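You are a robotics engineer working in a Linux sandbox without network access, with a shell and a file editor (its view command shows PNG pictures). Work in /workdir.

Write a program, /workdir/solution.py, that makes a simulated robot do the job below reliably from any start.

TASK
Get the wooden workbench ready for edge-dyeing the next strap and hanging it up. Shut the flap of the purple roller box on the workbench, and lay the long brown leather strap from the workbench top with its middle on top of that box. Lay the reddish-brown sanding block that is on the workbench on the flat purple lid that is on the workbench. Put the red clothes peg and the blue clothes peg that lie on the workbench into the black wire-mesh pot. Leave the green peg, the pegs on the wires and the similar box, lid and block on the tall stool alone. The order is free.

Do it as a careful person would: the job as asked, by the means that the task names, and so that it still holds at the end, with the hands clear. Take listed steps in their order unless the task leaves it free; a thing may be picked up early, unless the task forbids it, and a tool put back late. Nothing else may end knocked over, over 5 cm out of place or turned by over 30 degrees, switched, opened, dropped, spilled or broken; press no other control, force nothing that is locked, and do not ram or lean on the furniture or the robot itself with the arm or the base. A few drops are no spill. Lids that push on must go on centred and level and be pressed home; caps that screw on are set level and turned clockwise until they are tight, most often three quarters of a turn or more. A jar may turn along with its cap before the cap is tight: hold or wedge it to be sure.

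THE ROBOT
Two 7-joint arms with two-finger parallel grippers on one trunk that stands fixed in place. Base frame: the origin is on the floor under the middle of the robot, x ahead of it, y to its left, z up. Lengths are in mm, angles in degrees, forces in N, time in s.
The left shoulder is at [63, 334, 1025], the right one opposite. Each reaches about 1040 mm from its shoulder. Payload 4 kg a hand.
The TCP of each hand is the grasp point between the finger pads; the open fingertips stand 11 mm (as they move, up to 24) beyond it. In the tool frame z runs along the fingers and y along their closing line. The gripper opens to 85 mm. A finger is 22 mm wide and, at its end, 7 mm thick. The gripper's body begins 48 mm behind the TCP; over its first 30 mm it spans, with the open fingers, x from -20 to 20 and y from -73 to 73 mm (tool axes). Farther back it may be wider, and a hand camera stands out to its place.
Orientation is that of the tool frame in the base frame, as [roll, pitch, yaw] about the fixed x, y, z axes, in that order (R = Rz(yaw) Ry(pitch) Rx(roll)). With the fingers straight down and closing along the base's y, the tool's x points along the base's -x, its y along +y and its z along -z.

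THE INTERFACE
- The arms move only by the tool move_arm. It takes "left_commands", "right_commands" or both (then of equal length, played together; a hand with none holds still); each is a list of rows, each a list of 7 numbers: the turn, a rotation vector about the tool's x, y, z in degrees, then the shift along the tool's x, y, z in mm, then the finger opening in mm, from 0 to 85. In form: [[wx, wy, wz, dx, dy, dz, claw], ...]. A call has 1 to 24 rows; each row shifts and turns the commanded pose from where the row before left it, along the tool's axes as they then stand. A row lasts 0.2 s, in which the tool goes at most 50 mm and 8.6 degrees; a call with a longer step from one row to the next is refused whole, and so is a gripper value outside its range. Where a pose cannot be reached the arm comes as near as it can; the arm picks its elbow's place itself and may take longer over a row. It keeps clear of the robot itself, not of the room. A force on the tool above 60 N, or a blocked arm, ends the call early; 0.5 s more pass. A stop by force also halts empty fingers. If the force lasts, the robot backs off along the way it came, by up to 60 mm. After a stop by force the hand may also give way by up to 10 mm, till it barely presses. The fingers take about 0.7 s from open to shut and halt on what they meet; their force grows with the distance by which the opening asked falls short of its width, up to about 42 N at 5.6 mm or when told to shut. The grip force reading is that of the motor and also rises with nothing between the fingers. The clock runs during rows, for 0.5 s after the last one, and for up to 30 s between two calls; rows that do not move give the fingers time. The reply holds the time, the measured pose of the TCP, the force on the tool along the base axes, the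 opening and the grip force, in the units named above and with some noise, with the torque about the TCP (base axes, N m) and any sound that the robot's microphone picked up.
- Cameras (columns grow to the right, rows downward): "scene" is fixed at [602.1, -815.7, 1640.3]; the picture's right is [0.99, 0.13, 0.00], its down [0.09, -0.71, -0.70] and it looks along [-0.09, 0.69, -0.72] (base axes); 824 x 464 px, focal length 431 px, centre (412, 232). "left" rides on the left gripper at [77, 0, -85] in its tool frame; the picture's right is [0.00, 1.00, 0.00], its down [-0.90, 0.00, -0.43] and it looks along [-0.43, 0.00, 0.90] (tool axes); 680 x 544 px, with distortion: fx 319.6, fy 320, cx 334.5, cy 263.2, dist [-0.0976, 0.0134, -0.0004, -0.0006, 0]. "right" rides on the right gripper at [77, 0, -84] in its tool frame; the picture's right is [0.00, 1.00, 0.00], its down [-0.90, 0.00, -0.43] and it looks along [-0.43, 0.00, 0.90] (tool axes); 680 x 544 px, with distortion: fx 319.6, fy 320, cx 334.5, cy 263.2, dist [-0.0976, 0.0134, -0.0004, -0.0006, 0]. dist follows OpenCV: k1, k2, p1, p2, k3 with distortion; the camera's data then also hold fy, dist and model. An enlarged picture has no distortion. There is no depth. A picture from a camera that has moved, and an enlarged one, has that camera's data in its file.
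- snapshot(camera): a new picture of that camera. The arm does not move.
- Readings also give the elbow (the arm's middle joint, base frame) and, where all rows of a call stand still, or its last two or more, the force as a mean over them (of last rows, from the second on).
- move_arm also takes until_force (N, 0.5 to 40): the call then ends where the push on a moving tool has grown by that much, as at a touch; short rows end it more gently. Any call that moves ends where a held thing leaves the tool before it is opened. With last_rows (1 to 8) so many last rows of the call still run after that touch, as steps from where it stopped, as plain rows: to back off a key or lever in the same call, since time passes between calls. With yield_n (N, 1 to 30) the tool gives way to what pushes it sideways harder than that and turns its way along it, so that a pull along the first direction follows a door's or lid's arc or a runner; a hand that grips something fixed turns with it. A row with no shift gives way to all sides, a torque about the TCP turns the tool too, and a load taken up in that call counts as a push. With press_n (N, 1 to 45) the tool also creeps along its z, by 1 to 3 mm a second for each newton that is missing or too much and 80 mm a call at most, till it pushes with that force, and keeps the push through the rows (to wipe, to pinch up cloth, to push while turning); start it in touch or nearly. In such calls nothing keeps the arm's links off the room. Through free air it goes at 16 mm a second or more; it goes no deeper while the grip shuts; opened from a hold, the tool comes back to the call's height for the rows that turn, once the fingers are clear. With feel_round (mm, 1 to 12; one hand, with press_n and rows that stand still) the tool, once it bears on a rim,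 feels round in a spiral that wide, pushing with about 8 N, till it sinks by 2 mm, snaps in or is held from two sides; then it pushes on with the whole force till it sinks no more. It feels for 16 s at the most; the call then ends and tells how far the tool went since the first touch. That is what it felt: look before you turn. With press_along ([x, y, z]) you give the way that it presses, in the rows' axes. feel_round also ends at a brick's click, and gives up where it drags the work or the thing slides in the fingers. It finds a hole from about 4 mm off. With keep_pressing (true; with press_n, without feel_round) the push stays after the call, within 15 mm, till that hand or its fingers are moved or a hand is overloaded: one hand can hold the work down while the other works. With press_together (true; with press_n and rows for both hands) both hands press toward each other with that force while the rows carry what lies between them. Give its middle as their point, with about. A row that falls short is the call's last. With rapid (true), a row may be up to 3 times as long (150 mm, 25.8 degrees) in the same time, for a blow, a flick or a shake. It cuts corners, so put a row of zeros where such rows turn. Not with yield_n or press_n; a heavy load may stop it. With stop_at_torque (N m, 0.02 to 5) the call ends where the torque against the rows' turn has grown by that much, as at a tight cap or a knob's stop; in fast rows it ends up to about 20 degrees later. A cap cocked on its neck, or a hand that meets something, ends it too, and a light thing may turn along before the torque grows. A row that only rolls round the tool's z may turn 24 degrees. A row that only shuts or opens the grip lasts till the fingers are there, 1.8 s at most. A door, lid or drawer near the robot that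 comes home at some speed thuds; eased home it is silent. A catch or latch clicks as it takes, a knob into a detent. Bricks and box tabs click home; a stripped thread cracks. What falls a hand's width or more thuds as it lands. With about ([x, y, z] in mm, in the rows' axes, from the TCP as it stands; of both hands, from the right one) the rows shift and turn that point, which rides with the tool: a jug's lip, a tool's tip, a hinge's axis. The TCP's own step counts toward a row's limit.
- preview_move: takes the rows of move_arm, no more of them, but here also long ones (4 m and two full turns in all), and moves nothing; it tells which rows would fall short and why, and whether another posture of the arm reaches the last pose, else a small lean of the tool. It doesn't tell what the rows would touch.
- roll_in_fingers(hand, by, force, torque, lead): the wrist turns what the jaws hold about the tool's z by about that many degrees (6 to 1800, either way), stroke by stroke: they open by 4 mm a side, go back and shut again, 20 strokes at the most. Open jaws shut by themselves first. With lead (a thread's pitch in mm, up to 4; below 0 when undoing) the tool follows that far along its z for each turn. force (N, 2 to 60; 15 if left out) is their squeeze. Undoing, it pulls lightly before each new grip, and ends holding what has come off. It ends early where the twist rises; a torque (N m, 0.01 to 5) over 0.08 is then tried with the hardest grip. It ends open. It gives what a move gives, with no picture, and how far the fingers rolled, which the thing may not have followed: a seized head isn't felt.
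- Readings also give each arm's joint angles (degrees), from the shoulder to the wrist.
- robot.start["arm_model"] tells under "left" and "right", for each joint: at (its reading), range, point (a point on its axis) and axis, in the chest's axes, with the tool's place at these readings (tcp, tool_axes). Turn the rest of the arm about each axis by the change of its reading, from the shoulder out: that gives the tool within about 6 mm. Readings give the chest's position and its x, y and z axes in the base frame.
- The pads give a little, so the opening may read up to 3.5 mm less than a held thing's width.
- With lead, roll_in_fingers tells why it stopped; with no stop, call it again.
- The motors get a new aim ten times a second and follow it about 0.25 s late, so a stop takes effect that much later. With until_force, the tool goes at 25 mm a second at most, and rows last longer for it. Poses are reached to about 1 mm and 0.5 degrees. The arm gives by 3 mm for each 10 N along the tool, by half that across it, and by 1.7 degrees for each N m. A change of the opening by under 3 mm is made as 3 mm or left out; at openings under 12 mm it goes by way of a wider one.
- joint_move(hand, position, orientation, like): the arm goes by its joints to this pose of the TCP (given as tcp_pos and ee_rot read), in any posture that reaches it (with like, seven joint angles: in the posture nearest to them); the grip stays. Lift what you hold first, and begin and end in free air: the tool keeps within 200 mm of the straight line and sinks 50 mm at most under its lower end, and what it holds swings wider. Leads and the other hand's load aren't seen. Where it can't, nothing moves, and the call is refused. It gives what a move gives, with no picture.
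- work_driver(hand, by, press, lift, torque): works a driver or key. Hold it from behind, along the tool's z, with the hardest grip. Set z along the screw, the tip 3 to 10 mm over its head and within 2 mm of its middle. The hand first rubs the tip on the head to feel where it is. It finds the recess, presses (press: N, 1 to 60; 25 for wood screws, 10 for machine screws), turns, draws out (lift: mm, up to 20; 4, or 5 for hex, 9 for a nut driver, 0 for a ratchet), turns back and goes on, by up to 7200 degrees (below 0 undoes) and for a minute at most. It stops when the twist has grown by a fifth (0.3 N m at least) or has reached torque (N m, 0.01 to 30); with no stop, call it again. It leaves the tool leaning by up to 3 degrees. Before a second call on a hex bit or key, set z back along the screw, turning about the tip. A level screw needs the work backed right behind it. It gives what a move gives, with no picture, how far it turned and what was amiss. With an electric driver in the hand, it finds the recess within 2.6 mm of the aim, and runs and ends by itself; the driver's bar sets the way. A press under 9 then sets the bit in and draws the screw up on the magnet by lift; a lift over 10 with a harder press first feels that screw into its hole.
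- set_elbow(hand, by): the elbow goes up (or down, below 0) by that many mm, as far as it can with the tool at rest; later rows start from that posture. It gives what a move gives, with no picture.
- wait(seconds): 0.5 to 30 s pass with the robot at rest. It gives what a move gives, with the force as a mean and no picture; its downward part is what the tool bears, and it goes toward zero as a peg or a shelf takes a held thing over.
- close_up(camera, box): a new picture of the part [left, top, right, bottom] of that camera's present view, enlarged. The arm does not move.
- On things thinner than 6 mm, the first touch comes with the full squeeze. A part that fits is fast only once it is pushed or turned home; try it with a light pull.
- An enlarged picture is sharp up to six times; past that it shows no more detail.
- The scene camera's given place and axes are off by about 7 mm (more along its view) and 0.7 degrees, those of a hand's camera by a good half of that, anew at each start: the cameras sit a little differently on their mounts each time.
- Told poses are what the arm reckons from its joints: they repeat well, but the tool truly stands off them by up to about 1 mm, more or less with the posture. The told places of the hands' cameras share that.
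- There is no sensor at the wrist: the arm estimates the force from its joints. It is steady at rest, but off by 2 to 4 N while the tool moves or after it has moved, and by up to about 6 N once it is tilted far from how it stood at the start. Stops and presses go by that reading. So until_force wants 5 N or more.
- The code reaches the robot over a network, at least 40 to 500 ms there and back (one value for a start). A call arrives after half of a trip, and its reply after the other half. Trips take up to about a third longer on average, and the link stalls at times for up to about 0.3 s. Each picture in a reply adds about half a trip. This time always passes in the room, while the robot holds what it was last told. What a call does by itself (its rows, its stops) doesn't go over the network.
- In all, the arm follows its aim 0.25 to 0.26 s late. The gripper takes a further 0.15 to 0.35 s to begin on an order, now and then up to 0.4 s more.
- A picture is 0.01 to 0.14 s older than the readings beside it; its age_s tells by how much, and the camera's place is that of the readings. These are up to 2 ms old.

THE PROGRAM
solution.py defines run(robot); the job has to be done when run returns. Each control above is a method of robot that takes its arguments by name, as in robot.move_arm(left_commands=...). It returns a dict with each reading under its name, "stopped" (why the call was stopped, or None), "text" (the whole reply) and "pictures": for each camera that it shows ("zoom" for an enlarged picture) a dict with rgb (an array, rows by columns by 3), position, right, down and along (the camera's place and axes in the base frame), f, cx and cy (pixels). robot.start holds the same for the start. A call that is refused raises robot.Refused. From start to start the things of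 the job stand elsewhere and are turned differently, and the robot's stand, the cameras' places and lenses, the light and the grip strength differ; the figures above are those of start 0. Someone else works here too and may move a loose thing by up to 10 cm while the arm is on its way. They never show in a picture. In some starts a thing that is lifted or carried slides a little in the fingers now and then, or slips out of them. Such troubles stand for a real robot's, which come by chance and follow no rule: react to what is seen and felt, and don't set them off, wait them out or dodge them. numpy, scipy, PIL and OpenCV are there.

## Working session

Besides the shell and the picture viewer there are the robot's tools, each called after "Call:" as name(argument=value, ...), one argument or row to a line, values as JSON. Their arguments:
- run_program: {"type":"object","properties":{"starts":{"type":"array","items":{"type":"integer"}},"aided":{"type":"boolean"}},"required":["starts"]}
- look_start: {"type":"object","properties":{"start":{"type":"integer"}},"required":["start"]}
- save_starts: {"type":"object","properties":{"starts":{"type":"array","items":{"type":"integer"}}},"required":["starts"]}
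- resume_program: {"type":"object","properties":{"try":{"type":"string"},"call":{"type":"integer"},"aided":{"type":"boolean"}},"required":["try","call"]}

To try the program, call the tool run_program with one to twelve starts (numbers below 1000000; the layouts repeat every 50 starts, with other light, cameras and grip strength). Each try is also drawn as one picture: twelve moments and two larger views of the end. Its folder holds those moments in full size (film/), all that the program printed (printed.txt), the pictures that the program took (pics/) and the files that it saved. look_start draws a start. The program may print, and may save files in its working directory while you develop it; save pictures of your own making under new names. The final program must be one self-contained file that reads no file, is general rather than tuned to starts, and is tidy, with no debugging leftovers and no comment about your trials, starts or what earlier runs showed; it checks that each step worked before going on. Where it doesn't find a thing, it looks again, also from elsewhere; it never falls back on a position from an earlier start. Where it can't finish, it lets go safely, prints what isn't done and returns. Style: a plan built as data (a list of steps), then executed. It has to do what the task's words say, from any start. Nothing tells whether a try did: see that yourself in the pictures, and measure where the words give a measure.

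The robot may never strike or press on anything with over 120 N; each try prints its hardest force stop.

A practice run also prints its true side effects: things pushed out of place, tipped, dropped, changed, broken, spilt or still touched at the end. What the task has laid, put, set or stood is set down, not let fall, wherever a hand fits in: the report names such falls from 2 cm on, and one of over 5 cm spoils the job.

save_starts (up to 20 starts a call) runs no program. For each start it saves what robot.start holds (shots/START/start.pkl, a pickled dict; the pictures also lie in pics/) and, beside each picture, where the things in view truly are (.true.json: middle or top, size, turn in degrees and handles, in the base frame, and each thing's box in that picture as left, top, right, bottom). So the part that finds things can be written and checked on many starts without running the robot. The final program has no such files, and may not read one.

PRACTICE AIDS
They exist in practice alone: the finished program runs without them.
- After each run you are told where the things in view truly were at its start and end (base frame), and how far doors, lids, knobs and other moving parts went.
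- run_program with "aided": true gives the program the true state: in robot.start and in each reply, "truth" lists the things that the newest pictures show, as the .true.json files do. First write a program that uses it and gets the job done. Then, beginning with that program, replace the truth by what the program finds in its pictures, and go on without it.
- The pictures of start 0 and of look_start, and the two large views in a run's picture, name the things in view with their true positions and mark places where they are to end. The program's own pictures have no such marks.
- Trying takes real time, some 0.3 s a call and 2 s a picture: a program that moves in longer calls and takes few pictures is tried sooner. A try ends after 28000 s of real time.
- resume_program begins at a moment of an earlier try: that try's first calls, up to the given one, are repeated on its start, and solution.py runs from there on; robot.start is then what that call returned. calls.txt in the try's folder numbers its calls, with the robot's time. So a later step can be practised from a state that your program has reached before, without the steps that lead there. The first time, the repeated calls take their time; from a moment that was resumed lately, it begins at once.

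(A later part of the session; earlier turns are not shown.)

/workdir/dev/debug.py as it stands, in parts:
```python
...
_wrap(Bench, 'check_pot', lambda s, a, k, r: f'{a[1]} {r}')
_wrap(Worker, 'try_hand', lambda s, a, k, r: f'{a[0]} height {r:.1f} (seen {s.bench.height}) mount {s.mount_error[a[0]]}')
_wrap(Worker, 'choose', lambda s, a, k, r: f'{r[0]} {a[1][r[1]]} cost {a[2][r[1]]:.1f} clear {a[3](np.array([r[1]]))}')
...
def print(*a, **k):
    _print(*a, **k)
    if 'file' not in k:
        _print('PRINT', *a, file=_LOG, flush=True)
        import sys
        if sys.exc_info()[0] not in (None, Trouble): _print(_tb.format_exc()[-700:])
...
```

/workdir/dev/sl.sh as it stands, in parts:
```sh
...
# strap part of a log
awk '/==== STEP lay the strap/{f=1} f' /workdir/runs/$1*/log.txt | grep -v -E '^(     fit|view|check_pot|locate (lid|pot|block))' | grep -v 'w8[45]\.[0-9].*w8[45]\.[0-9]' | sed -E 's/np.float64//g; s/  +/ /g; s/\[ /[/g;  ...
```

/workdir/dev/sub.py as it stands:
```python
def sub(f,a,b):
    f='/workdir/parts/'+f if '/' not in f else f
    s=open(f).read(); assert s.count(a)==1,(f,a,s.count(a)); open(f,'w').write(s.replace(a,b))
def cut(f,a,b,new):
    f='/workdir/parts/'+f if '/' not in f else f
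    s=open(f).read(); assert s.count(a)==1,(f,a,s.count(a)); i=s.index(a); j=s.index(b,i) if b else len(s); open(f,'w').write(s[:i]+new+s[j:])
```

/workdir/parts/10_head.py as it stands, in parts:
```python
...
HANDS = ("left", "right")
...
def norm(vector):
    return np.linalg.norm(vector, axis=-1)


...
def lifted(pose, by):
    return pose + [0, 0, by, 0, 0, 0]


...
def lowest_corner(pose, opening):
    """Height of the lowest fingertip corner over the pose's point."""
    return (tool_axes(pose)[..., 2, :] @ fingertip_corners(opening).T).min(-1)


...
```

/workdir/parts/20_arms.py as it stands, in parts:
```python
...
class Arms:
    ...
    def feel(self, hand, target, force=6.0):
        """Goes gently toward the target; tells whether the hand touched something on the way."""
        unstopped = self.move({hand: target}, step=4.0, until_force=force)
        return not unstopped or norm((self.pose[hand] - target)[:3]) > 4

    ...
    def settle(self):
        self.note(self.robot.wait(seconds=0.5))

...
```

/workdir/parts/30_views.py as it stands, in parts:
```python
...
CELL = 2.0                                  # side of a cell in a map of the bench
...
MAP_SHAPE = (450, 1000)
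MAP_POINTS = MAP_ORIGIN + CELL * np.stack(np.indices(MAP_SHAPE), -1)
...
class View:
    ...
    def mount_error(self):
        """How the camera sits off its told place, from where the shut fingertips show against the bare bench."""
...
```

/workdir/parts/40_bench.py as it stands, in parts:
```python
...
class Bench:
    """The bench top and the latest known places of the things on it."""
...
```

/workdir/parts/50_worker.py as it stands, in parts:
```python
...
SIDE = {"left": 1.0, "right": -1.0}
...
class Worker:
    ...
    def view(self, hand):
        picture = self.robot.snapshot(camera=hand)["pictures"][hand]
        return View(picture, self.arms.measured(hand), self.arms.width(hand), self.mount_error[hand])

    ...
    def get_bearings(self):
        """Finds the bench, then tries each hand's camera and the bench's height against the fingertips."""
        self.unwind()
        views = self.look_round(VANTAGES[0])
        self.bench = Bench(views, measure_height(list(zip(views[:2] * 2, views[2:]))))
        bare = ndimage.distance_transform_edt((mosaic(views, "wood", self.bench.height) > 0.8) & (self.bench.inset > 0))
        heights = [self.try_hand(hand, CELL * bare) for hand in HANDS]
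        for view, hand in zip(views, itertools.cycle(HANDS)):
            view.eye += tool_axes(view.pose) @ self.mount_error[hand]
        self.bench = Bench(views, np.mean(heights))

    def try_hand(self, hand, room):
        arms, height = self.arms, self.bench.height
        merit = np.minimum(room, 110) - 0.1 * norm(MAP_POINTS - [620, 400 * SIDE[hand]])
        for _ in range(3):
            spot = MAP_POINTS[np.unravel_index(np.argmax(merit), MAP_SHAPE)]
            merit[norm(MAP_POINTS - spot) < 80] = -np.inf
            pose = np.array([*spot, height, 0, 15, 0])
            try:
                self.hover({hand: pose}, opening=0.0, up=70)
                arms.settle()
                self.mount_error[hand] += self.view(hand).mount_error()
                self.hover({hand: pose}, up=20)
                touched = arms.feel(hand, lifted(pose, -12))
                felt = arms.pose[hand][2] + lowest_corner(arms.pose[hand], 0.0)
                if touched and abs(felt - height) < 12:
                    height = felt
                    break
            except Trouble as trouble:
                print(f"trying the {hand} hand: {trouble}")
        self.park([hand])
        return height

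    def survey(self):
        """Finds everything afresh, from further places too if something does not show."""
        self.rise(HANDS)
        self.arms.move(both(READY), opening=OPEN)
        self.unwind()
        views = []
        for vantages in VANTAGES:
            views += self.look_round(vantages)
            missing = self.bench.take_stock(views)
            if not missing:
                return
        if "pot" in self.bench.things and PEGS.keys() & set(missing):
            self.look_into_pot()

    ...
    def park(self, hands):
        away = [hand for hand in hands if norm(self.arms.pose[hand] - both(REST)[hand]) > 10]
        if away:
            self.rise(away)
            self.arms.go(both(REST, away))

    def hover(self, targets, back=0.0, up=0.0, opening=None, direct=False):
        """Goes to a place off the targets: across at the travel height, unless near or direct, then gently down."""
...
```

Call:
run_program(
  starts=[3,13,8,0,6,14],
  aided=true,
)

```text
start 3: the program ran to its end; ended at 394 s after 222 calls; force stops 0; side effects: none; picture: runs/020_start3/film.png
truly, at the start (base frame, mm): sanding block middle [525.0, 492.0, 808.0], turned -54.0 degrees; roller box lid middle [543.0, 324.0, 810.0], turned -11.0 degrees; clothes peg middle [690.0, -129.0, 806.0], turned -44.0 degrees; pen pot middle [513.0, -308.0, 849.0], turned 51.0 degrees; clothes peg middle [690.0, -249.0, 806.0], turned -44.0 degrees; roller box flap middle [551.0, 82.0, 858.0], turned to 115.0 degrees (shut 0.0, open 115.0); 19 mm leather strap middle [786.0, 135.0, 801.0], its own corners [[770.0, -21.0, 801.0], [804.0, -305.0, 801.0], [804.0, 575.0, 801.0], [785.0, 575.0, 801.0]], 100% lying open; roller box middle [555.0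, 17.0, 816.0], turned -79.0 degrees; dye roller middle [560.0, -5.0, 821.0], turned to -0.0 degrees (shut 0.0, open 360.0)
truly, at the end (base frame, mm): sanding block middle [541.0, 324.0, 828.0], turned -71.0 degrees; roller box lid middle [543.0, 324.0, 810.0], turned -11.0 degrees; clothes peg middle [514.0, -309.0, 823.0], turned -153.0 degrees; pen pot middle [513.0, -308.0, 849.0], turned 51.0 degrees; clothes peg middle [510.0, -308.0, 810.0], turned -146.0 degrees; roller box flap middle [558.0, 42.0, 831.0], turned to -0.0 degrees (shut 0.0, open 115.0); 19 mm leather strap middle [572.0, -27.0, 816.0], its own corners [[573.0, -176.0, 801.0], [636.0, -455.0, 802.0], [539.0, 398.0, 837.0], [520.0, 395.0, 836.0]], 100% lying open; roller box middle [555.0, 17.0, 816.0], turned -80.0 degrees; peg jaw middle [520.0, -310.0, 823.0], turned to -0.0 degrees (shut 0.0, open 27.0); peg jaw middle [516.0, -309.0, 810.0], turned to -0.0 degrees (shut 0.0, open 27.0)
truly, parts that move: roller box flap turns from 0 (shut) to 115 (open) degrees: 115 at the start, -0 to 115 on the way, -0 at the end; dye roller turns from 0 (shut) to 360 (open) degrees: -0 at the start, -0.1 to 17.6 on the way, 5.9 at the end; peg jaw turns from 0 (shut) to 27 (open) degrees: -0 at the start, -0 to -0 on the way, -0 at the end; peg jaw turns from 0 (shut) to 27 (open) degrees: -0 at the start, -0 to -0 on the way, -0 at the end; peg jaw turns from 0 (shut) to 27 (open) degrees: -0 at the start, -0 to -0 on the way, -0 at the end; buckle prong turns from 0 (shut) to 170 (open) degrees: -0 at the start, -0 to -0 on the way, -0 at the end; desk fan speed dial turns from 0 (shut) to 120 (open) degrees: 0 at the start, 0 to 0 on the way, 0 at the end; peg jaw turns from 0 (shut) to 27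 (open) degrees: -0 at the start, -0 to -0 on the way, -0 at the end
DROP left 2
lay the strap across the roller box: the left hand does not hold the strap
all steps are done

start 13: the program ran to its end; ended at 406 s after 211 calls; force stops 0; side effects: none; picture: runs/020_start13/film.png
truly, at the start (base frame, mm): sanding block middle [723.0, 384.0, 808.0], turned -175.0 degrees; roller box lid middle [624.0, 133.0, 810.0], turned 54.0 degrees; clothes peg middle [740.0, -179.0, 806.0], turned -44.0 degrees; pen pot middle [700.0, -424.0, 849.0], turned -8.0 degrees; clothes peg middle [740.0, -299.0, 806.0], turned -44.0 degrees; roller box flap middle [694.0, -243.0, 858.0], turned to 115.0 degrees (shut 0.0, open 115.0); 19 mm leather strap middle [836.0, 85.0, 801.0], its own corners [[820.0, -71.0, 801.0], [854.0, -355.0, 801.0], [854.0, 525.0, 801.0], [835.0, 525.0, 801.0]], 100% lying open; roller box middle [635.0, -215.0, 816.0], turned 161.0 degrees; dye roller middle [613.0, -209.0, 821.0], turned to -0.0 degrees (shut 0.0, open 360.0); peg jaw middle [745.0, -300.0, 806.0], turned to -0.0 degrees (shut 0.0, open 27.0)
truly, at the end (base frame, mm): sanding block middle [621.0, 130.0, 828.0], turned -125.0 degrees; roller box lid middle [624.0, 133.0, 810.0], turned 54.0 degrees; clothes peg middle [710.0, -414.0, 823.0], turned -106.0 degrees; pen pot middle [700.0, -424.0, 849.0], turned -8.0 degrees; clothes peg middle [694.0, -425.0, 810.0], turned -146.0 degrees; roller box flap middle [656.0, -230.0, 831.0], turned to -0.0 degrees (shut 0.0, open 115.0); 19 mm leather strap middle [658.0, -211.0, 807.0], its own corners [[616.0, -357.0, 803.0], [591.0, -630.0, 765.0], [752.0, 213.0, 802.0], [733.0, 216.0, 802.0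]], 100% lying open; roller box middle [636.0, -215.0, 816.0], turned 161.0 degrees; peg jaw middle [699.0, -426.0, 810.0], turned to -0.0 degrees (shut 0.0, open 27.0); peg jaw middle [708.0, -417.0, 819.0], turned to -0.0 degrees (shut 0.0, open 27.0)
truly, parts that move: roller box flap turns from 0 (shut) to 115 (open) degrees: 115 at the start, -0 to 115 on the way, -0 at the end; dye roller turns from 0 (shut) to 360 (open) degrees: -0 at the start, -1.5 to 0.1 on the way, -1.5 at the end; peg jaw turns from 0 (shut) to 27 (open) degrees: -0 at the start, -0 to -0 on the way, -0 at the end; peg jaw turns from 0 (shut) to 27 (open) degrees: -0 at the start, -0 to -0 on the way, -0 at the end; peg jaw turns from 0 (shut) to 27 (open) degrees: -0 at the start, -0 to -0 on the way, -0 at the end; buckle prong turns from 0 (shut) to 170 (open) degrees: -0 at the start, -0 to -0 on the way, -0 at the end; buckle prong turns from 0 (shut) to 170 (open) degrees: -0 at the start, -0 to -0 on the way, -0 at the end; desk fan speed dial turns from 0 (shut) to 120 (open) degrees: 0 at the start, 0 to 0 on the way, 0 at the end
DROP right 2
lay the strap across the roller box: the right hand does not hold the strap
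all steps are done

start 8: the program ran to its end; ended at 519 s after 285 calls; force stops 0; side effects: none; picture: runs/020_start8/film.png
truly, at the start (base frame, mm): sanding block middle [755.0, 532.0, 808.0], turned -176.0 degrees; roller box lid middle [618.0, 294.0, 810.0], turned -79.0 degrees; clothes peg middle [790.0, -179.0, 806.0], turned -44.0 degrees; pen pot middle [714.0, -34.0, 849.0], turned -98.0 degrees; clothes peg middle [790.0, -299.0, 806.0], turned -44.0 degrees; roller box flap middle [824.0, 204.0, 858.0], turned to 115.0 degrees (shut 0.0, open 115.0); 19 mm leather strap middle [886.0, 85.0, 801.0], its own corners [[870.0, -71.0, 801.0], [904.0, -355.0, 801.0], [904.0, 525.0, 801.0], [885.0, 525.0, 801.0]], 100% lying open; roller box middle [807.0, 141.0, 816.0], turned -99.0 degrees
truly, at the end (base frame, mm): sanding block middle [619.0, 292.0, 828.0], turned -81.0 degrees; roller box lid middle [618.0, 294.0, 810.0], turned -79.0 degrees; clothes peg middle [714.0, -41.0, 815.0], turned 92.0 degrees; pen pot middle [714.0, -34.0, 849.0], turned -98.0 degrees; clothes peg middle [716.0, -22.0, 810.0], turned 82.0 degrees; roller box flap middle [819.0, 164.0, 831.0], turned to -0.0 degrees (shut 0.0, open 115.0); 19 mm leather strap middle [819.0, 142.0, 809.0], its own corners [[807.0, -8.0, 802.0], [832.0, -292.0, 801.0], [828.0, 575.0, 801.0], [809.0, 574.0, 801.0]], 100% lying open; roller box middle [808.0, 141.0, 816.0], turned -99.0 degrees
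truly, parts that move: roller box flap turns from 0 (shut) to 115 (open) degrees: 115 at the start, -0 to 115 on the way, -0 at the end; dye roller turns from 0 (shut) to 360 (open) degrees: -0 at the start, -0.1 to 7.5 on the way, 7.5 at the end; peg jaw turns from 0 (shut) to 27 (open) degrees: -0 at the start, -0 to -0 on the way, -0 at the end; peg jaw turns from 0 (shut) to 27 (open) degrees: -0 at the start, -0 to -0 on the way, -0 at the end; peg jaw turns from 0 (shut) to 27 (open) degrees: -0 at the start, -0 to -0 on the way, -0 at the end; desk fan vanes turns from 0 (shut) to 180 (open) degrees: 0 at the start, 0 to 0 on the way, 0 at the end; peg jaw turns from 0 (shut) to 27 (open) degrees: -0 at the start, -0 to -0 on the way, -0 at the end; peg jaw turns from 0 (shut) to 27 (open) degrees: -0 at the start, -0 to -0 on the way, -0 at the end
DROP left 1
lay the strap across the roller box: the left hand does not hold the strap
lay the strap across the roller box: carrying the strap was stopped: stopped in row 6 (right hand): the force on the tool changed by as much as was asked; the commanded pose now lies on the row's line, as far along as the tool got
all steps are done

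start 0: the program ran to its end; ended at 560 s after 259 calls; force stops 0; side effects: none; picture: runs/020_start0/film.png
truly, at the start (base frame, mm): sanding block middle [716.0, 500.0, 808.0], turned 73.0 degrees; roller box lid middle [682.0, 200.0, 810.0], turned -177.0 degrees; clothes peg middle [690.0, -179.0, 806.0], turned -44.0 degrees; pen pot middle [643.0, -476.0, 849.0], turned 48.0 degrees; clothes peg middle [690.0, -299.0, 806.0], turned -45.0 degrees; roller box flap middle [604.0, -126.0, 858.0], turned to 115.0 degrees (shut 0.0, open 115.0); 19 mm leather strap middle [786.0, 85.0, 801.0], its own corners [[770.0, -71.0, 801.0], [804.0, -355.0, 801.0], [804.0, 525.0, 801.0], [785.0, 525.0, 801.0]], 100% lying open; roller box middle [589.0, -63.0, 816.0], turned 110.0 degrees; dye roller middle [580.0, -42.0, 821.0], turned to -0.0 degrees (shut 0.0, open 360.0)
truly, at the end (base frame, mm): sanding block middle [680.0, 200.0, 828.0], turned 5.0 degrees; roller box lid middle [682.0, 200.0, 810.0], turned -177.0 degrees; clothes peg middle [651.0, -476.0, 821.0], turned -162.0 degrees; pen pot middle [643.0, -475.0, 849.0], turned 48.0 degrees; clothes peg middle [639.0, -479.0, 810.0], turned -90.0 degrees; roller box flap middle [590.0, -88.0, 831.0], turned to -0.0 degrees (shut 0.0, open 115.0); 19 mm leather strap middle [602.0, -48.0, 817.0], its own corners [[567.0, -189.0, 805.0], [547.0, -474.0, 801.0], [681.0, 366.0, 801.0], [662.0, 369.0, 801.0]], 100% lying open; roller box middle [589.0, -63.0, 816.0], turned 110.0 degrees; peg jaw middle [644.0, -479.0, 810.0], turned to -0.0 degrees (shut 0.0, open 27.0); peg jaw middle [656.0, -478.0, 818.0], turned to -0.0 degrees (shut 0.0, open 27.0)
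truly, parts that move: roller box flap turns from 0 (shut) to 115 (open) degrees: 115 at the start, -0 to 115 on the way, -0 at the end; dye roller turns from 0 (shut) to 360 (open) degrees: -0 at the start, -3.6 to -0 on the way, -3.6 at the end; peg jaw turns from 0 (shut) to 27 (open) degrees: -0 at the start, -0 to -0 on the way, -0 at the end; peg jaw turns from 0 (shut) to 27 (open) degrees: -0 at the start, -0 to -0 on the way, -0 at the end; desk fan vanes turns from 0 (shut) to 180 (open) degrees: 0 at the start, 0 to 0 on the way, 0 at the end; peg jaw turns from 0 (shut) to 27 (open) degrees: -0 at the start, -0 to -0 on the way, -0 at the end; buckle prong turns from 0 (shut) to 170 (open) degrees: -0 at the start, -0 to -0 on the way, -0 at the end; peg jaw turns from 0 (shut) to 27 (open) degrees: -0 at the start, -0 to -0 on the way, -0 at the end
DROP right 2
lay the strap across the roller box: the right hand does not hold the strap
lay the strap across the roller box: the strap does not come taut
all steps are done

start 6: the program ran to its end; ended at 926 s after 609 calls; force stops 0; side effects: bench strap on the floor; picture: runs/020_start6/film.png
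truly, at the start (base frame, mm): sanding block middle [740.0, 405.0, 808.0], turned 59.0 degrees; roller box lid middle [725.0, 148.0, 810.0], turned -165.0 degrees; clothes peg middle [740.0, -229.0, 806.0], turned -43.0 degrees; pen pot middle [588.0, -495.0, 849.0], turned -110.0 degrees; clothes peg middle [740.0, -349.0, 806.0], turned -45.0 degrees; roller box flap middle [613.0, 63.0, 858.0], turned to 115.0 degrees (shut 0.0, open 115.0); 19 mm leather strap middle [836.0, 35.0, 801.0], its own corners [[820.0, -121.0, 801.0], [854.0, -405.0, 801.0], [854.0, 475.0, 801.0], [835.0, 475.0, 801.0]], 100% lying open; roller box middle [570.0, 14.0, 816.0], turned -125.0 degrees
truly, at the end (base frame, mm): sanding block middle [724.0, 144.0, 828.0], turned 17.0 degrees; roller box lid middle [725.0, 148.0, 810.0], turned -165.0 degrees; clothes peg middle [589.0, -496.0, 823.0], turned -175.0 degrees; pen pot middle [588.0, -495.0, 849.0], turned -110.0 degrees; clothes peg middle [586.0, -494.0, 810.0], turned 165.0 degrees; roller box flap middle [590.0, 29.0, 831.0], turned to -0.0 degrees (shut 0.0, open 115.0); 19 mm leather strap middle [382.0, 47.0, 9.0], its own corners [[337.0, 113.0, 1.0], [126.0, 305.0, 16.0], [460.0, 26.0, 19.0], [462.0, 25.0, 0.0]], 56% lying open; roller box middle [571.0, 14.0, 816.0], turned -125.0 degrees; peg jaw middle [595.0, -497.0, 823.0], turned to -0.0 degrees (shut 0.0, open 27.0); peg jaw middle [591.0, -495.0, 810.0], turned to -0.0 degrees (shut 0.0, open 27.0)
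truly, parts that move: roller box flap turns from 0 (shut) to 115 (open) degrees: 115 at the start, -0 to 115 on the way, -0 at the end; dye roller turns from 0 (shut) to 360 (open) degrees: -0 at the start, -1.7 to 0.1 on the way, -1.7 at the end; peg jaw turns from 0 (shut) to 27 (open) degrees: -0 at the start, -0 to -0 on the way, -0 at the end; peg jaw turns from 0 (shut) to 27 (open) degrees: -0 at the start, -0 to -0 on the way, -0 at the end; desk fan vanes turns from 0 (shut) to 180 (open) degrees: 0 at the start, 0 to 0 on the way, 0 at the end; peg jaw turns from 0 (shut) to 27 (open) degrees: -0 at the start, -0 to -0 on the way, -0 at the end; buckle prong turns from 0 (shut) to 170 (open) degrees: -0 at the start, -0 to -0 on the way, -0 at the end; buckle prong turns from 0 (shut) to 170 (open) degrees: -0 at the start, -0 to -0 on the way, -0 at the end
DROP right 3
lay the strap across the roller box: the right hand does not hold the strap
lay the strap across the roller box: not found: strap
lay the strap across the roller box: not found: strap
lay the strap across the roller box: not found: strap
lay the strap across the roller box: not found: strap
lay the strap across the roller box: not found: strap
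lay the strap across the roller box: not found: strap
lay the strap across the roller box: not found: strap
lay the strap across the roller box: not found: strap
lay the strap across the roller box: not found: strap
lay the strap across the roller box: not found: strap
lay the strap across the roller box: not found: strap
not done: lay the strap across the roller box

start 14: the program ran to its end; ended at 1158 s after 688 calls; force stops 0; side effects: bench strap on the floor; picture: runs/020_start14/film.png
truly, at the start (base frame, mm): sanding block middle [799.0, 509.0, 808.0], turned -147.0 degrees; roller box lid middle [773.0, 154.0, 810.0], turned 13.0 degrees; clothes peg middle [790.0, -179.0, 806.0], turned -44.0 degrees; pen pot middle [706.0, -434.0, 849.0], turned -90.0 degrees; clothes peg middle [790.0, -299.0, 806.0], turned -45.0 degrees; roller box flap middle [597.0, -60.0, 858.0], turned to 115.0 degrees (shut 0.0, open 115.0); 19 mm leather strap middle [886.0, 85.0, 801.0], its own corners [[870.0, -71.0, 801.0], [904.0, -355.0, 801.0], [904.0, 525.0, 801.0], [885.0, 525.0, 801.0]], 100% lying open; roller box middle [637.0, -111.0, 816.0], turned -45.0 degrees; dye roller middle [654.0, -127.0, 821.0], turned to -0.0 degrees (shut 0.0, open 360.0)
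truly, at the end (base frame, mm): sanding block middle [767.0, 155.0, 828.0], turned -167.0 degrees; roller box lid middle [773.0, 154.0, 810.0], turned 13.0 degrees; clothes peg middle [696.0, -440.0, 818.0], turned 29.0 degrees; pen pot middle [706.0, -434.0, 849.0], turned -90.0 degrees; clothes peg middle [711.0, -432.0, 810.0], turned 28.0 degrees; roller box flap middle [609.0, -98.0, 831.0], turned to -0.0 degrees (shut 0.0, open 115.0); 19 mm leather strap middle [485.0, 75.0, 10.0], its own corners [[609.0, 113.0, 0.0], [672.0, 192.0, 19.0], [183.0, -41.0, 19.0], [184.0, -39.0, 0.0]], 42% lying open; roller box middle [626.0, -117.0, 816.0], turned -31.0 degrees; peg jaw middle [696.0, -443.0, 823.0], turned to -0.0 degrees (shut 0.0, open 27.0); peg jaw middle [717.0, -433.0, 811.0], turned to -0.0 degrees (shut 0.0, open 27.0)
truly, parts that move: roller box flap turns from 0 (shut) to 115 (open) degrees: 115 at the start, -0 to 115 on the way, -0 at the end; dye roller turns from 0 (shut) to 360 (open) degrees: -0 at the start, -0 to 7.9 on the way, 7.9 at the end; peg jaw turns from 0 (shut) to 27 (open) degrees: -0 at the start, -0 to -0 on the way, -0 at the end; peg jaw turns from 0 (shut) to 27 (open) degrees: -0 at the start, -0 to -0 on the way, -0 at the end; peg jaw turns from 0 (shut) to 27 (open) degrees: -0 at the start, -0 to -0 on the way, -0 at the end; peg jaw turns from 0 (shut) to 27 (open) degrees: -0 at the start, -0 to -0 on the way, -0 at the end; peg jaw turns from 0 (shut) to 27 (open) degrees: -0 at the start, -0 to -0 on the way, -0 at the end; peg jaw turns from 0 (shut) to 27 (open) degrees: -0 at the start, -0 to -0 on the way, -0 at the end
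put the blue peg into the pot: the fingers came down on something beside the blue peg
put the blue peg into the pot: the fingers came down on something beside the blue peg
put the blue peg into the pot: the fingers came down on something beside the blue peg
DROP left 4
lay the strap across the roller box: the left hand does not hold the strap
lay the strap across the roller box: not found: strap
lay the strap across the roller box: not found: strap
lay the strap across the roller box: not found: strap
lay the strap across the roller box: not found: strap
lay the strap across the roller box: not found: strap
lay the strap across the roller box: not found: strap
lay the strap across the roller box: not found: strap
lay the strap across the roller box: not found: strap
lay the strap across the roller box: not found: strap
lay the strap across the roller box: not found: strap
lay the strap across the roller box: not found: strap
not done: lay the strap across the roller box
```

```bash
cd /workdir && awk '/STEP put the blue/{f=1} /STEP lay the sanding/{f=0} f' runs/020_start14/log.txt | grep -v -E "^(check_pot|locate (lid|block|pot|red))" | grep -v 'w8[45]\.[0-9].*w8[45]\.[0-9]' | sed -E "s/ l \[.*\] r \[/ r [/; s/^(view [0-9]+ [a-z]+).*\('ller box', (\[[^]]*\]), ([-0-9.]*)\).*/\1 box \2 \3/; s/^(view [0-9]+ [a-z]+) \[\(.*/\1/; s/q\[[^]]*\]//g; s/  +/ /g" | cut -c1-130 | head -44; grep "^view 24 " runs/020_start14/log.txt | cut -c1-420
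```

```text
==== STEP put the blue peg into the pot
choose right [ 793.5 -178.2 796.1 -70.5 0. 6. ] cost 7.2 clear [49.5]
 t177.3 r [ 792.5 -178. 936.4 -70.6 0.4 10.6] w46.1 F[-1.7 0.2 0.6] 
view 26 right box [638, -111, 816] -45.0
 fit blue 13.0 [ 792.5 -175.4 289.5] -> [ 792.2 -182.3 289. ] q0.72
choose right [ 793.2 -185.1 796.1 -71. 0. 6. ] cost 7.2 clear [53.8]
 t182.7 r [ 793.4 -185.5 832.9 -71. -0.2 6.4] w46.1 F[-1.9 0.1 1.5] 
view 27 right box [638, -111, 816] -45.0
 fit blue 13.0 [ 792.2 -182.3 289. ] -> [ 791.2 -179.4 289. ] q0.84
choose right [ 792.2 -182.3 796.1 -71. 0. 6. ] cost 7.2 clear [51.]
 t184.6 r [ 792.1 -182.4 816.8 -71. -0.2 6.5] w46.1 F[-1.5 -0.4 1.2] 
 t186.4 r [ 792.3 -182.3 800.4 -71. -0.2 6.5] w46.3 F[-2.8 0.3 4.7] 
PRINT put the blue peg into the pot: the fingers came down on something beside the blue peg
 t188.4 r [ 793.1 -181.9 928.7 -71.1 0.5 10. ] w46.1 F[-1.3 0.1 0.2] 
 t189.3 r [ 792.3 -182.5 935.1 -71.1 0.2 10.4] w46.1 F[-1.3 0.1 0.4] 
view 28 left box [638, -111, 816] -45.0
view 29 right box [638, -111, 816] -45.0
view 30 left box [638, -111, 816] -45.0
view 31 right box [638, -111, 816] -45.0
view 32 left box [638, -111, 816] -45.0
view 33 right box [638, -111, 816] -45.0
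locate box [ 637.5 -103.2 313. ] floor 794 q0.73 shut
locate blue peg [ 799. -175.6 287. ] floor 794 q0.67
take_stock missing [] potted {'red peg'} on box False strap [873.3 79.1] [ 902. -358. 890. 518.] [-440. 439.5]
choose right [ 799.9 -178.4 796.1 -73. 0. 6. ] cost 7.2 clear [63.6]
 t209.7 r [ 799.8 -177.4 936.5 -73.1 0.6 11.5] w46.1 F[-2.3 0. 0.6] 
view 34 right box [638, -111, 816] -45.0
 fit blue 13.0 [ 799. -175.6 287. ] -> [ 791.7 -181. 289. ] q0.79
choose right [ 792.7 -183.8 796.1 -71. 0. 6. ] cost 7.2 clear [64.8]
 t215.0 r [ 793. -182.8 833.3 -71. 0.1 6.3] w46.1 F[-2. 0.9 0.6] 
view 35 right box [638, -111, 816] -45.0
 fit blue 13.0 [ 791.7 -181. 289. ] -> [ 791.2 -179.6 289. ] q0.85
choose right [ 792.2 -182.4 796.1 -71. 0. 6. ] cost 7.2 clear [63.4]
 t217.0 r [ 792.8 -181.4 816.3 -71. 0.1 6.3] w46.1 F[-0.6 -1. 0.3] 
 t218.7 r [ 792.8 -180.9 800.4 -71. 0.1 6.3] w46.3 F[-1.9 -0.3 4.4] 
PRINT put the blue peg into the pot: the fingers came down on something beside the blue peg
 t220.6 r [ 792.7 -181.2 929.6 -71. 0.5 10.1] w46.1 F[-1.6 0.9 -0.9] 
 t221.6 r [ 793.8 -180.6 935.4 -71. 0.5 10.2] w46.1 F[-2.1 0.2 0.6] 
view 36 left box [638, -111, 816] -45.0
view 37 right box [638, -111, 816] -45.0
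view 38 left box [638, -111, 816] -45.0
view 39 right box [638, -111, 816] -45.0
view 40 left box [638, -111, 816] -45.0
view 41 right box [638, -111, 816] -45.0
view 24 right [('ng block', [799, 509, 808], -147.0), (' box lid', [773, 154, 810], 13.0), ('thes peg', [790, -179, 806], -44.0), ('pen pot', [706, -434, 849], -90.0), ('thes peg', [706, -435, 875], -168.0), ('box flap', [626, -88, 831], -0.0), ('er strap', [886, 85, 801], None), ('ller box', [638, -111, 816], -45.0), ('r offcut', [890, -450, 801], None), ('r offcut', [1030, -510, 801], None), ('sponge', [990, -200, 
```

```bash
cd /workdir && sed -n '1,45p' runs/020_start14/log.txt | grep -v -E "^(view|check_pot|locate)" | grep -v 'w8[45]\.[0-9].*w8[45]\.[0-9]' | sed -E "s/q\[[^]]*\]//g; s/  +/ /g" | cut -c1-210 | head -24; for r in runs/01[4-9]* runs/020*; do echo -n "$(basename $r | sed 's/start//') $(grep '^try_hand' $r/log.txt | sed -E 's/.*height ([0-9.]+) \(seen ([0-9.]+).*/\1/' | tr '\n' ' ')($(grep -m1 '^try_hand' $r/log.txt | sed -E 's/.*seen ([0-9.]+).*/\1/')); "; done
```

```text
 t32.9 l [680.6 387.7 928.2 0.2 15.1 0. ] w0.0 F[-0.6 -1.1 0.6] r [ 429.4 -538.7 1069.6 -0.2 10. 0. ] w85.3 F[-1.5 0.1 0.9] 
 t36.4 l [680.2 387.8 859. 0.2 15.1 0. ] w0.0 F[-2. -0.8 0.3] r [ 429.4 -538.7 1069.6 -0.2 10. 0. ] w85.3 F[-1.6 0.1 0.9] 
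 t37.6 l [680.3 387.4 858.8 0.2 15.1 0. ] w0.0 F[-2.1 -0.3 -0.8] r [ 429.4 -538.7 1069.6 -0.2 10. 0. ] w85.3 F[-1.6 0.1 0.8] 
 t40.8 l [679.8 387.7 808.9 0.2 15. 0. ] w0.0 F[ 0.1 -1.2 -1.6] r [ 429.5 -538.7 1069.6 -0.2 10. 0. ] w85.3 F[-1.5 0.1 0.8] 
 t42.3 l [680.3 387.9 802.8 0.2 15. 0. ] w0.0 F[-1.3 -0.6 0.2] r [ 429.5 -538.6 1069.6 -0.2 10. 0. ] w85.3 F[-1.7 -0.6 1.2] stopped in row 4 (left hand): the force on the tool changed by as much 
 t44.2 l [679.2 388. 928.9 0.2 15.1 0. ] w0.0 F[-1.2 0.1 -2. ] r [ 429.5 -538.6 1069.6 -0.2 10. 0. ] w85.3 F[-1.8 -0.6 1.3] 
 t45.5 l [747.5 344.4 928.3 -0.3 14.8 0. ] w0.0 F[-0.7 -1.1 -0.8] r [ 429.3 -538.7 1069.7 -0.2 10. 0. ] w85.3 F[-1.4 -0.7 0.8] 
 t49.1 l [747.4 344.4 858.6 -0.2 15. 0. ] w0.0 F[-0.4 -0.2 -0.6] r [ 429.4 -538.7 1069.6 -0.2 10. 0. ] w85.3 F[-1.5 -0.6 0.7] 
 t50.3 l [747.5 344. 859.2 -0.2 15. -0.1] w0.0 F[-0.3 -0.2 -0.6] r [ 429.5 -538.7 1069.6 -0.2 10. 0. ] w85.3 F[-1.4 -0.6 0.7] 
 t53.4 l [746.8 343.5 808.3 -0.2 15. -0.1] w0.0 F[ 0. -2.2 -1. ] r [ 429.4 -538.7 1069.6 -0.2 10. 0. ] w85.3 F[-1.5 -0.7 0.8] 
 t54.9 l [747.2 343.4 802.9 -0.2 14.9 -0.1] w0.0 F[-1.5 -1.5 -0.9] r [ 429.4 -538.7 1069.6 -0.2 10. 0. ] w85.3 F[-1. 0.1 0.7] stopped in row 4 (left hand): the force on the tool changed by as much 
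 t56.9 l [746.8 343.8 927.7 -0.2 15. -0.1] w0.0 F[-1.1 0.3 -3. ] r [ 429.5 -538.6 1069.6 -0.2 10. 0. ] w85.3 F[-1. 0.1 0.7] 
 t59.0 l [678.2 608. 927.3 0.1 15.1 -0.2] w0.0 F[-0.2 -2. -1.2] r [ 429.6 -538.6 1069.5 -0.2 10. 0. ] w85.3 F[-0.5 0.3 0.9] 
 t62.5 l [677.2 608.9 857.4 0.2 15.1 0. ] w0.0 F[-1.6 -1.1 -0.2] r [ 429.5 -538.7 1069.6 -0.2 10. 0. ] w85.3 F[-0.5 0.3 0.8] 
 t63.7 l [677.4 608.4 857.7 0.1 15.1 0. ] w0.0 F[-1.5 -0.7 -0.8] r [ 429.5 -538.7 1069.5 -0.2 10. 0. ] w85.3 F[-0.5 0.3 0.9] 
 t66.8 l [677.7 608.6 808. 0.1 15.1 0. ] w0.0 F[-0.6 -0.6 -1.5] r [ 429.5 -538.6 1069.5 -0.2 10. 0. ] w85.3 F[-0.5 0.3 0.9] 
 t68.2 l [677.2 608.5 802.9 0.2 15. 0. ] w0.0 F[-0.5 -0.4 -0.3] r [ 429.5 -538.6 1069.6 -0.2 10. 0. ] w85.3 F[-0.4 0. 0.7] stopped in row 4 (left hand): the force on the tool changed by as much 
 t70.1 l [677.4 608.1 927.5 0.2 15.1 0. ] w0.0 F[-0.6 -0.8 -1.8] r [ 429.6 -538.6 1069.5 -0.2 10. 0. ] w85.3 F[-0.3 0.1 0.7] 
 t72.5 l [ 429.6 540.3 1068.7 0. 10.3 0. ] w0.0 F[-2.2 0.7 -1.1] r [ 429.6 -538.6 1069.5 -0.2 10. 0. ] w85.3 F[0.1 0.3 0.7] 
try_hand left height 788.0 (seen 788.0) mount [2.5 2.6 1.2]
 t76.1 l [ 430.1 540.4 1068.9 0. 10.1 0. ] w0.0 F[-1. -0.5 -0.9] r [ 668.2 -300.1 927.6 -0.1 15. -0.1] w0.0 F[-2.5 -0.4 0.1] 
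 t80.3 l [ 430. 540.3 1069. 0. 10.1 0. ] w0.0 F[-1. -0.5 -0.9] r [ 668. -299.6 858.6 -0.1 15. -0.1] w0.0 F[-1.7 0.2 -0.2] 
 t81.5 l [ 430. 540.4 1069. 0. 10.1 0. ] w0.0 F[-1. -0.5 -0.9] r [ 668. -299.6 858.4 -0.1 15. -0.1] w0.0 F[-1.7 0.2 -0.1] 
 t84.6 l [ 430. 540.4 1069. 0. 10.1 0. ] w0.0 F[-1. -0.5 -0.9] r [ 668. -299.9 807.8 -0.1 14.9 -0.1] w0.0 F[-1.1 -0.1 0.2] 
014_0 800.1 799.8 (800.5); 014_13 795.5 799.5 (795.5); 014_8 800.5 799.9 (795.0); 014_9 800.0 801.1 (796.5); 015_0 800.2 800.0 (800.5); 015_12 800.0 800.1 (804.0); 015_3 800.3 800.9 (797.0); 015_5 799.9 800.1 (795.0); 016_11 800.4 800.3 (794.5); 016_7 800.3 800.0 (805.5); 017_12 800.1 800.3 (803.5); 017_13 800.4 799.3 (795.0); 017_17 800.0 800.4 (802.5); 017_2 800.4 800.0 (798.0); 017_5 800.0 799.8 (795.0); 017_9 800.0 801.2 (797.5); 018_0 799.9 799.8 (800.5); 018_1 799.9 799.8 (798.5); 018_10 799.8 799.3 (799.5); 018_11 800.2 800.3 (794.0); 018_14 800.3 800.1 (789.0); 018_15 800.6 800.3 (796.5); 018_16 799.9 800.4 (807.0); 018_3 800.2 801.0 (796.5); 018_4 800.6 799.7 (802.0); 018_6 800.4 798.9 (796.5); 018_7 800.3 800.1 (804.5); 018_8 800.6 799.8 (794.0); 019_18 800.1 800.2 (799.0); 019_19 799.8 800.3 (794.0); 019_52 800.1 799.4 (798.5); 019_55 799.8 800.4 (804.0); 019_59 800.7 799.9 (800.5); 019_61 800.2 800.2 (798.0); 019_62 800.2 800.3 (797.5); 019_63 800.1 799.5 (798.0); 019_65 798.5 798.7 (797.5); 019_67 800.1 799.9 (801.0); 020_0 800.0 799.9 (800.5); 020_13 800.6 799.4 (795.0); 020_14 788.0 799.9 (788.0); 020_3 800.2 801.1 (797.0); 020_6 800.3 798.8 (796.5); 020_8 800.4 799.6 (795.5); 
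```

```bash
cd /workdir && python3 - <<'E'
exec(open('/workdir/dev/sub.py').read())
sub('50_worker.py','''        heights = [self.try_hand(hand, CELL * bare) for hand in HANDS]
''','''        touches = [height for hand in HANDS for height in self.try_hand(hand, CELL * bare)]
''')
sub('50_worker.py','''        self.bench = Bench(views, np.mean(heights))
''','''        self.bench = Bench(views, min(touches, default=self.bench.height))
''')
cut('50_worker.py','    def try_hand(self, hand, room):','    def survey(self):','''    def try_hand(self, hand, room):
        """Finds the error of the hand's camera over a bare spot; gives the heights at which the bench was felt."""
        arms, touches = self.arms, []
        merit = np.minimum(room, 110) - 0.1 * norm(MAP_POINTS - [620, 400 * SIDE[hand]])
        for _ in range(3):
            spot = MAP_POINTS[np.unravel_index(np.argmax(merit), MAP_SHAPE)]
            merit[norm(MAP_POINTS - spot) < 80] = -np.inf
            pose = np.array([*spot, self.bench.height, 0, 15, 0])
            try:
                self.hover({hand: pose}, opening=0.0, up=70)
                if arms.feel(hand, lifted(pose, -30)):
                    touches.append(arms.pose[hand][2] + lowest_corner(arms.pose[hand], 0.0))
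                self.hover({hand: pose}, up=70)
                arms.settle()
                self.mount_error[hand] += self.view(hand).mount_error()
                break
            except Trouble as trouble:
                print(f"trying the {hand} hand: {trouble}")
        self.park([hand])
        return [height for height in touches if abs(height - self.bench.height) < 28]

''')
sub('/workdir/dev/debug.py',"height {r:.1f} (seen","height {r[-1] if r else 0:.1f} (seen")
E
for s in 6 14 3; do echo "== $s"; awk '/DROP/{f=1} f' runs/020_start$s/log.txt | grep -v -E "^(check_pot|locate|     fit)" | sed -E "s/^(view [0-9]+ [a-z]+).*\('er strap', (\[[^]]*\]).*\('ller box', (\[[^]]*\]), ([-0-9.]*)\).*/\1 strap \2 box \3 \4/; s/^(view [0-9]+ [a-z]+) \[\(.*/\1/; s/q\[[^]]*\]//g; s/F\[[^]]*\]//g; s/  +/ /g; s/([0-9])\.[0-9]*/\1/g" | cut -c1-120 | sed -n '4,16p'; done; grep -E "^(take_stock|plan_lane|pinch_pose|pull_taut)" runs/020_start3/log.txt | sed -E 's/np.float64//g; s/potted \{[^}]*\}//; s/  +/ /g' | tail -9 | cut -c1-200
```

```text
== 6
 t275 l [592 375 970 0 11 -6] w3 r [ 592 -339 970 -0 10 6] w0 
PRINT lay the strap across the roller box: the right hand does not hold the strap
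bare_spot left [592 497 809 0 10 -7 ]
 t277 l [592 497 950 0 11 -6] w3 r [ 592 -339 970 -0 11 6] w0 
 t282 l [593 497 830 0 11 -6] w3 r [ 592 -339 970 -0 10 6] w0 
 t283 l [595 498 811 0 11 -6] w3 r [ 592 -339 970 -0 10 6] w0 
 t285 l [594 498 810 0 11 -6] w28 r [ 592 -339 970 -0 10 6] w0 
 t287 l [593 497 939 0 11 -6] w28 r [ 592 -339 970 -0 10 6] w0 
 t289 l [ 560 331 1068 0 20 -0] w84 r [ 560 -328 1069 -0 20 -0] w85 
 t291 l [ 559 329 1069 0 20 -0] w84 r [ 560 -328 1069 -0 20 -0] w85 
view 44 left strap [382, 47, 9] box [571, 14, 816] -125
view 45 right strap [382, 47, 9] box [571, 14, 816] -125
 t293 l [ 660 169 1069 0 21 0 ] w84 r [ 660 -168 1067 -0 22 -1 ] w85 
== 14
 t434 l [676 257 902 -2 16 0 ] w0 r [ 637 -468 903 -3 14 -0] w9 
PRINT lay the strap across the roller box: the left hand does not hold the strap
 t435 l [676 260 934 -3 17 0] w0 r [ 637 -468 903 -3 14 -0] w9 
bare_spot right [ 637 -505 803 -3 14 0 ]
 t436 l [676 260 933 -3 17 0] w0 r [ 637 -468 934 -3 14 -0] w9 
 t437 l [676 260 933 -3 17 0] w0 r [ 637 -507 945 -3 14 -0] w9 
 t443 l [676 260 933 -3 17 0] w0 r [ 636 -506 830 -2 14 -0] w9 
 t445 l [676 260 933 -3 17 0] w0 r [ 637 -506 808 -2 14 -0] w9 
 t448 l [676 260 933 -3 17 0] w0 r [ 637 -506 809 -2 14 -0] w35 
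 t450 l [676 260 933 -3 17 0] w0 r [ 636 -506 931 -2 14 -0] w35 
 t451 l [676 260 933 -3 17 0] w0 r [ 638 -505 933 -2 14 -0] w35 
 t453 l [ 561 328 1070 -0 20 1 ] w84 r [ 560 -330 1069 -0 20 -0] w85 
 t455 l [ 560 328 1069 -0 20 1 ] w84 r [ 560 -330 1069 -0 20 -0] w85 
== 3
 t279 l [ 565 399 1000 5 8 -12 ] w0 r [ 633 -330 1002 5 14 12 ] w10 
PRINT lay the strap across the roller box: the left hand does not hold the strap
bare_spot right [ 654 -470 810 5 14 12]
 t281 l [ 565 399 1000 5 8 -12 ] w0 r [ 652 -470 951 5 14 12] w10 
 t286 l [ 565 399 1000 5 8 -12 ] w0 r [ 653 -472 832 5 14 12 ] w10 
 t288 l [ 565 399 1000 5 8 -12 ] w0 r [ 653 -471 811 5 14 12] w10 
 t289 l [ 565 399 1000 5 8 -12 ] w0 r [ 653 -471 810 5 14 12] w36 
 t291 l [ 565 399 1000 5 8 -12 ] w0 r [ 654 -471 939 5 14 12] w36 
 t293 l [ 560 327 1068 -0 20 0] w85 r [ 560 -330 1069 -0 20 -0] w85 
 t294 l [ 559 331 1069 0 19 0] w85 r [ 560 -330 1069 -0 20 0] w85 
view 44 left strap [630, -149, 800] box [555, 17, 816] -80
view 45 right strap [630, -149, 800] box [555, 17, 816] -80
 t296 l [ 660 172 1069 0 21 0] w85 r [ 661 -170 1069 -0 21 -0] w85 
take_stock missing [] on box False strap [ 622. -115.4] [ 646.9 -520. 634. 290. ] [-405.8 405.8]
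take_stock missing [] on box False strap [ 622. -115.3] [ 646.9 -520. 634. 290. ] [-405.8 405.8]
plan_lane Lane(entry=array([572. , 14.2, 6. ]), place=array([572. , 14.2, 6. ]), offsets={'left': (360.0), 'right': (-360.0)}, heights={'left': (846.6524921992424), 'right': (831.6524921992424)})
pinch_pose ('left', (360.0), 0.0) [641.2 241.7 804.4 -0.2 14.6 0. ] survey [634. 244.2]
pinch_pose ('right', (-360.0), 19.0) [ 645.8 -455.4 804.5 4.8 14.9 0. ] survey [ 644.6 -474.3]
pull_taut -0.4
plan_lane Lane(entry=array([572. , 14.2, 6. ]), place=array([572. , 14.2, 6. ]), offsets={'left': (360.0), 'right': (-360.0)}, heights={'left': (846.6524921992424), 'right': (831.6524921992424)})
pull_taut -1.8
take_stock missing [] on box True strap [560.1 -21.2] [ 627.8 -455.8 523.8 400.4] [-440. 424.3]
```

```bash
cd /workdir && for r in runs/0*; do [ -f $r/log.txt ] && awk -v r=$(basename $r) '/==== STEP/{s=$0} /left the tool/{print r, substr(s,11,28), $1}' $r/log.txt; done | sort | uniq | head -30; echo; grep -l "STEP lay the strap" runs/*/log.txt | wc -l;  grep -l "STEP lay the sanding" runs/*/log.txt | wc -l; grep -l "STEP put the red" runs/*/log.txt | wc -l
```

```text
011_start0 lay the strap across the rol PRINT
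011_start0 lay the strap across the rol t274.5
011_start9 put the blue peg into the po t161.8
011_start9 put the blue peg into the po t195.6
013_start0  t113.7
013_start0  t281.1
013_start0  t364.0
013_start0  t388.4
013_start0  t583.4
015_start12 lay the sanding block on the t220.8
016_start11  t996.5
019_start67 lay the sanding block on the t206.9
020_start8 lay the strap across the rol t360.5

47
47
47
```

```bash
cd /workdir && awk '/DROP/{f=1} f' runs/020_start8/log.txt | grep -v -E "^(check_pot|locate|     fit|view)" | grep -v 'w8[45]\.[0-9].*w8[45]\.[0-9]' | sed -E "s/np.float64//g; s/potted \{[^}]*\}//; s/q\[[^]]*\]//g; s/  +/ /g; s/([0-9])\.[0-9]*/\1/g" | cut -c1-175 | grep -n "" | grep -B12 -A6 "left the tool" | head -30
```

```text
19: t330 l [904 267 816 -0 23 0] w52 F[-0 -0 -1] r [ 431 -540 1069 0 9 -0] w85 F[-0 1 -0] 
20: t332 l [904 268 803 -0 23 0] w52 F[ 1 -0 2 ] r [ 431 -540 1069 0 9 -0] w85 F[-0 2 -0] stopped in row 5 (left hand): the force on the tool changed by as much 
21: t339 l [908 268 806 -0 24 0] w4 F[ 0 -0 10 ] r [ 430 -540 1069 0 9 -0] w85 F[-0 2 -0] 
22: t340 l [901 244 838 -0 23 -0] w3 F[ 0 1 -0] r [ 431 -540 1069 0 9 -0] w85 F[-0 2 -0] 
23: t341 l [904 245 850 0 23 0] w3 F[ 0 0 -1 ] r [ 431 -540 1069 0 9 -0] w85 F[ 0 2 -0] 
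24: t345 l [904 245 849 0 23 0] w3 F[ 0 -0 0] r [ 883 -471 938 3 25 -0] w52 F[-0 1 -1] 
25: t349 l [904 245 850 0 23 0] w3 F[ 0 -0 0] r [ 883 -473 873 3 24 -0] w52 F[ 0 1 -1] 
26:pinch_pose ('right', (-380), 19) [ 915 -469 804 3 24 0 ] survey [ 912 -488]
27: t352 l [904 245 850 0 23 0] w3 F[-0 0 -0] r [ 917 -471 816 3 26 -1 ] w52 F[-0 0 1] 
28: t353 l [904 245 850 0 23 0] w3 F[-0 0 0] r [ 915 -469 816 3 26 -0] w52 F[-0 -0 -1] 
29: t355 l [904 245 850 0 23 0] w3 F[-0 -0 0] r [ 915 -470 804 3 25 -0] w52 F[0 1 1] stopped in row 6 (right hand): the force on the tool changed by as muc 
30: t359 l [904 245 850 0 23 0] w4 F[-0 -1 -0] r [ 918 -466 807 3 26 -0] w0 F[-4 4 9] 
31: t360 l [904 245 849 0 23 0] w3 F[0 0 0] r [ 912 -455 826 3 25 -0] w0 F[ 0 1 -1] stopped in row 4 (right hand): the held thing left the tool; the comma 
32: t361 l [904 245 849 0 23 0] w3 F[0 0 0] r [ 914 -447 849 3 26 -0] w0 F[2 2 2] 
33: t363 l [904 245 849 0 23 0] w3 F[0 0 0] r [ 915 -469 811 3 26 -0] w0 F[0 0 0] 
34: t365 l [904 245 849 0 23 0] w3 F[0 0 0] r [ 915 -469 811 3 26 -0] w52 F[0 0 0] 
35: t369 l [904 245 849 0 23 0] w3 F[0 0 0] r [ 880 -471 875 3 24 0] w52 F[-1 1 -2 ] 
36:pinch_pose ('right', (-368), 19) [ 917 -457 804 4 24 0 ] survey [ 911 -476]
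37: t373 l [904 245 849 0 23 0] w3 F[ 0 -0 0] r [ 916 -456 817 4 26 -0] w52 F[-2 3 -1 ] 
```

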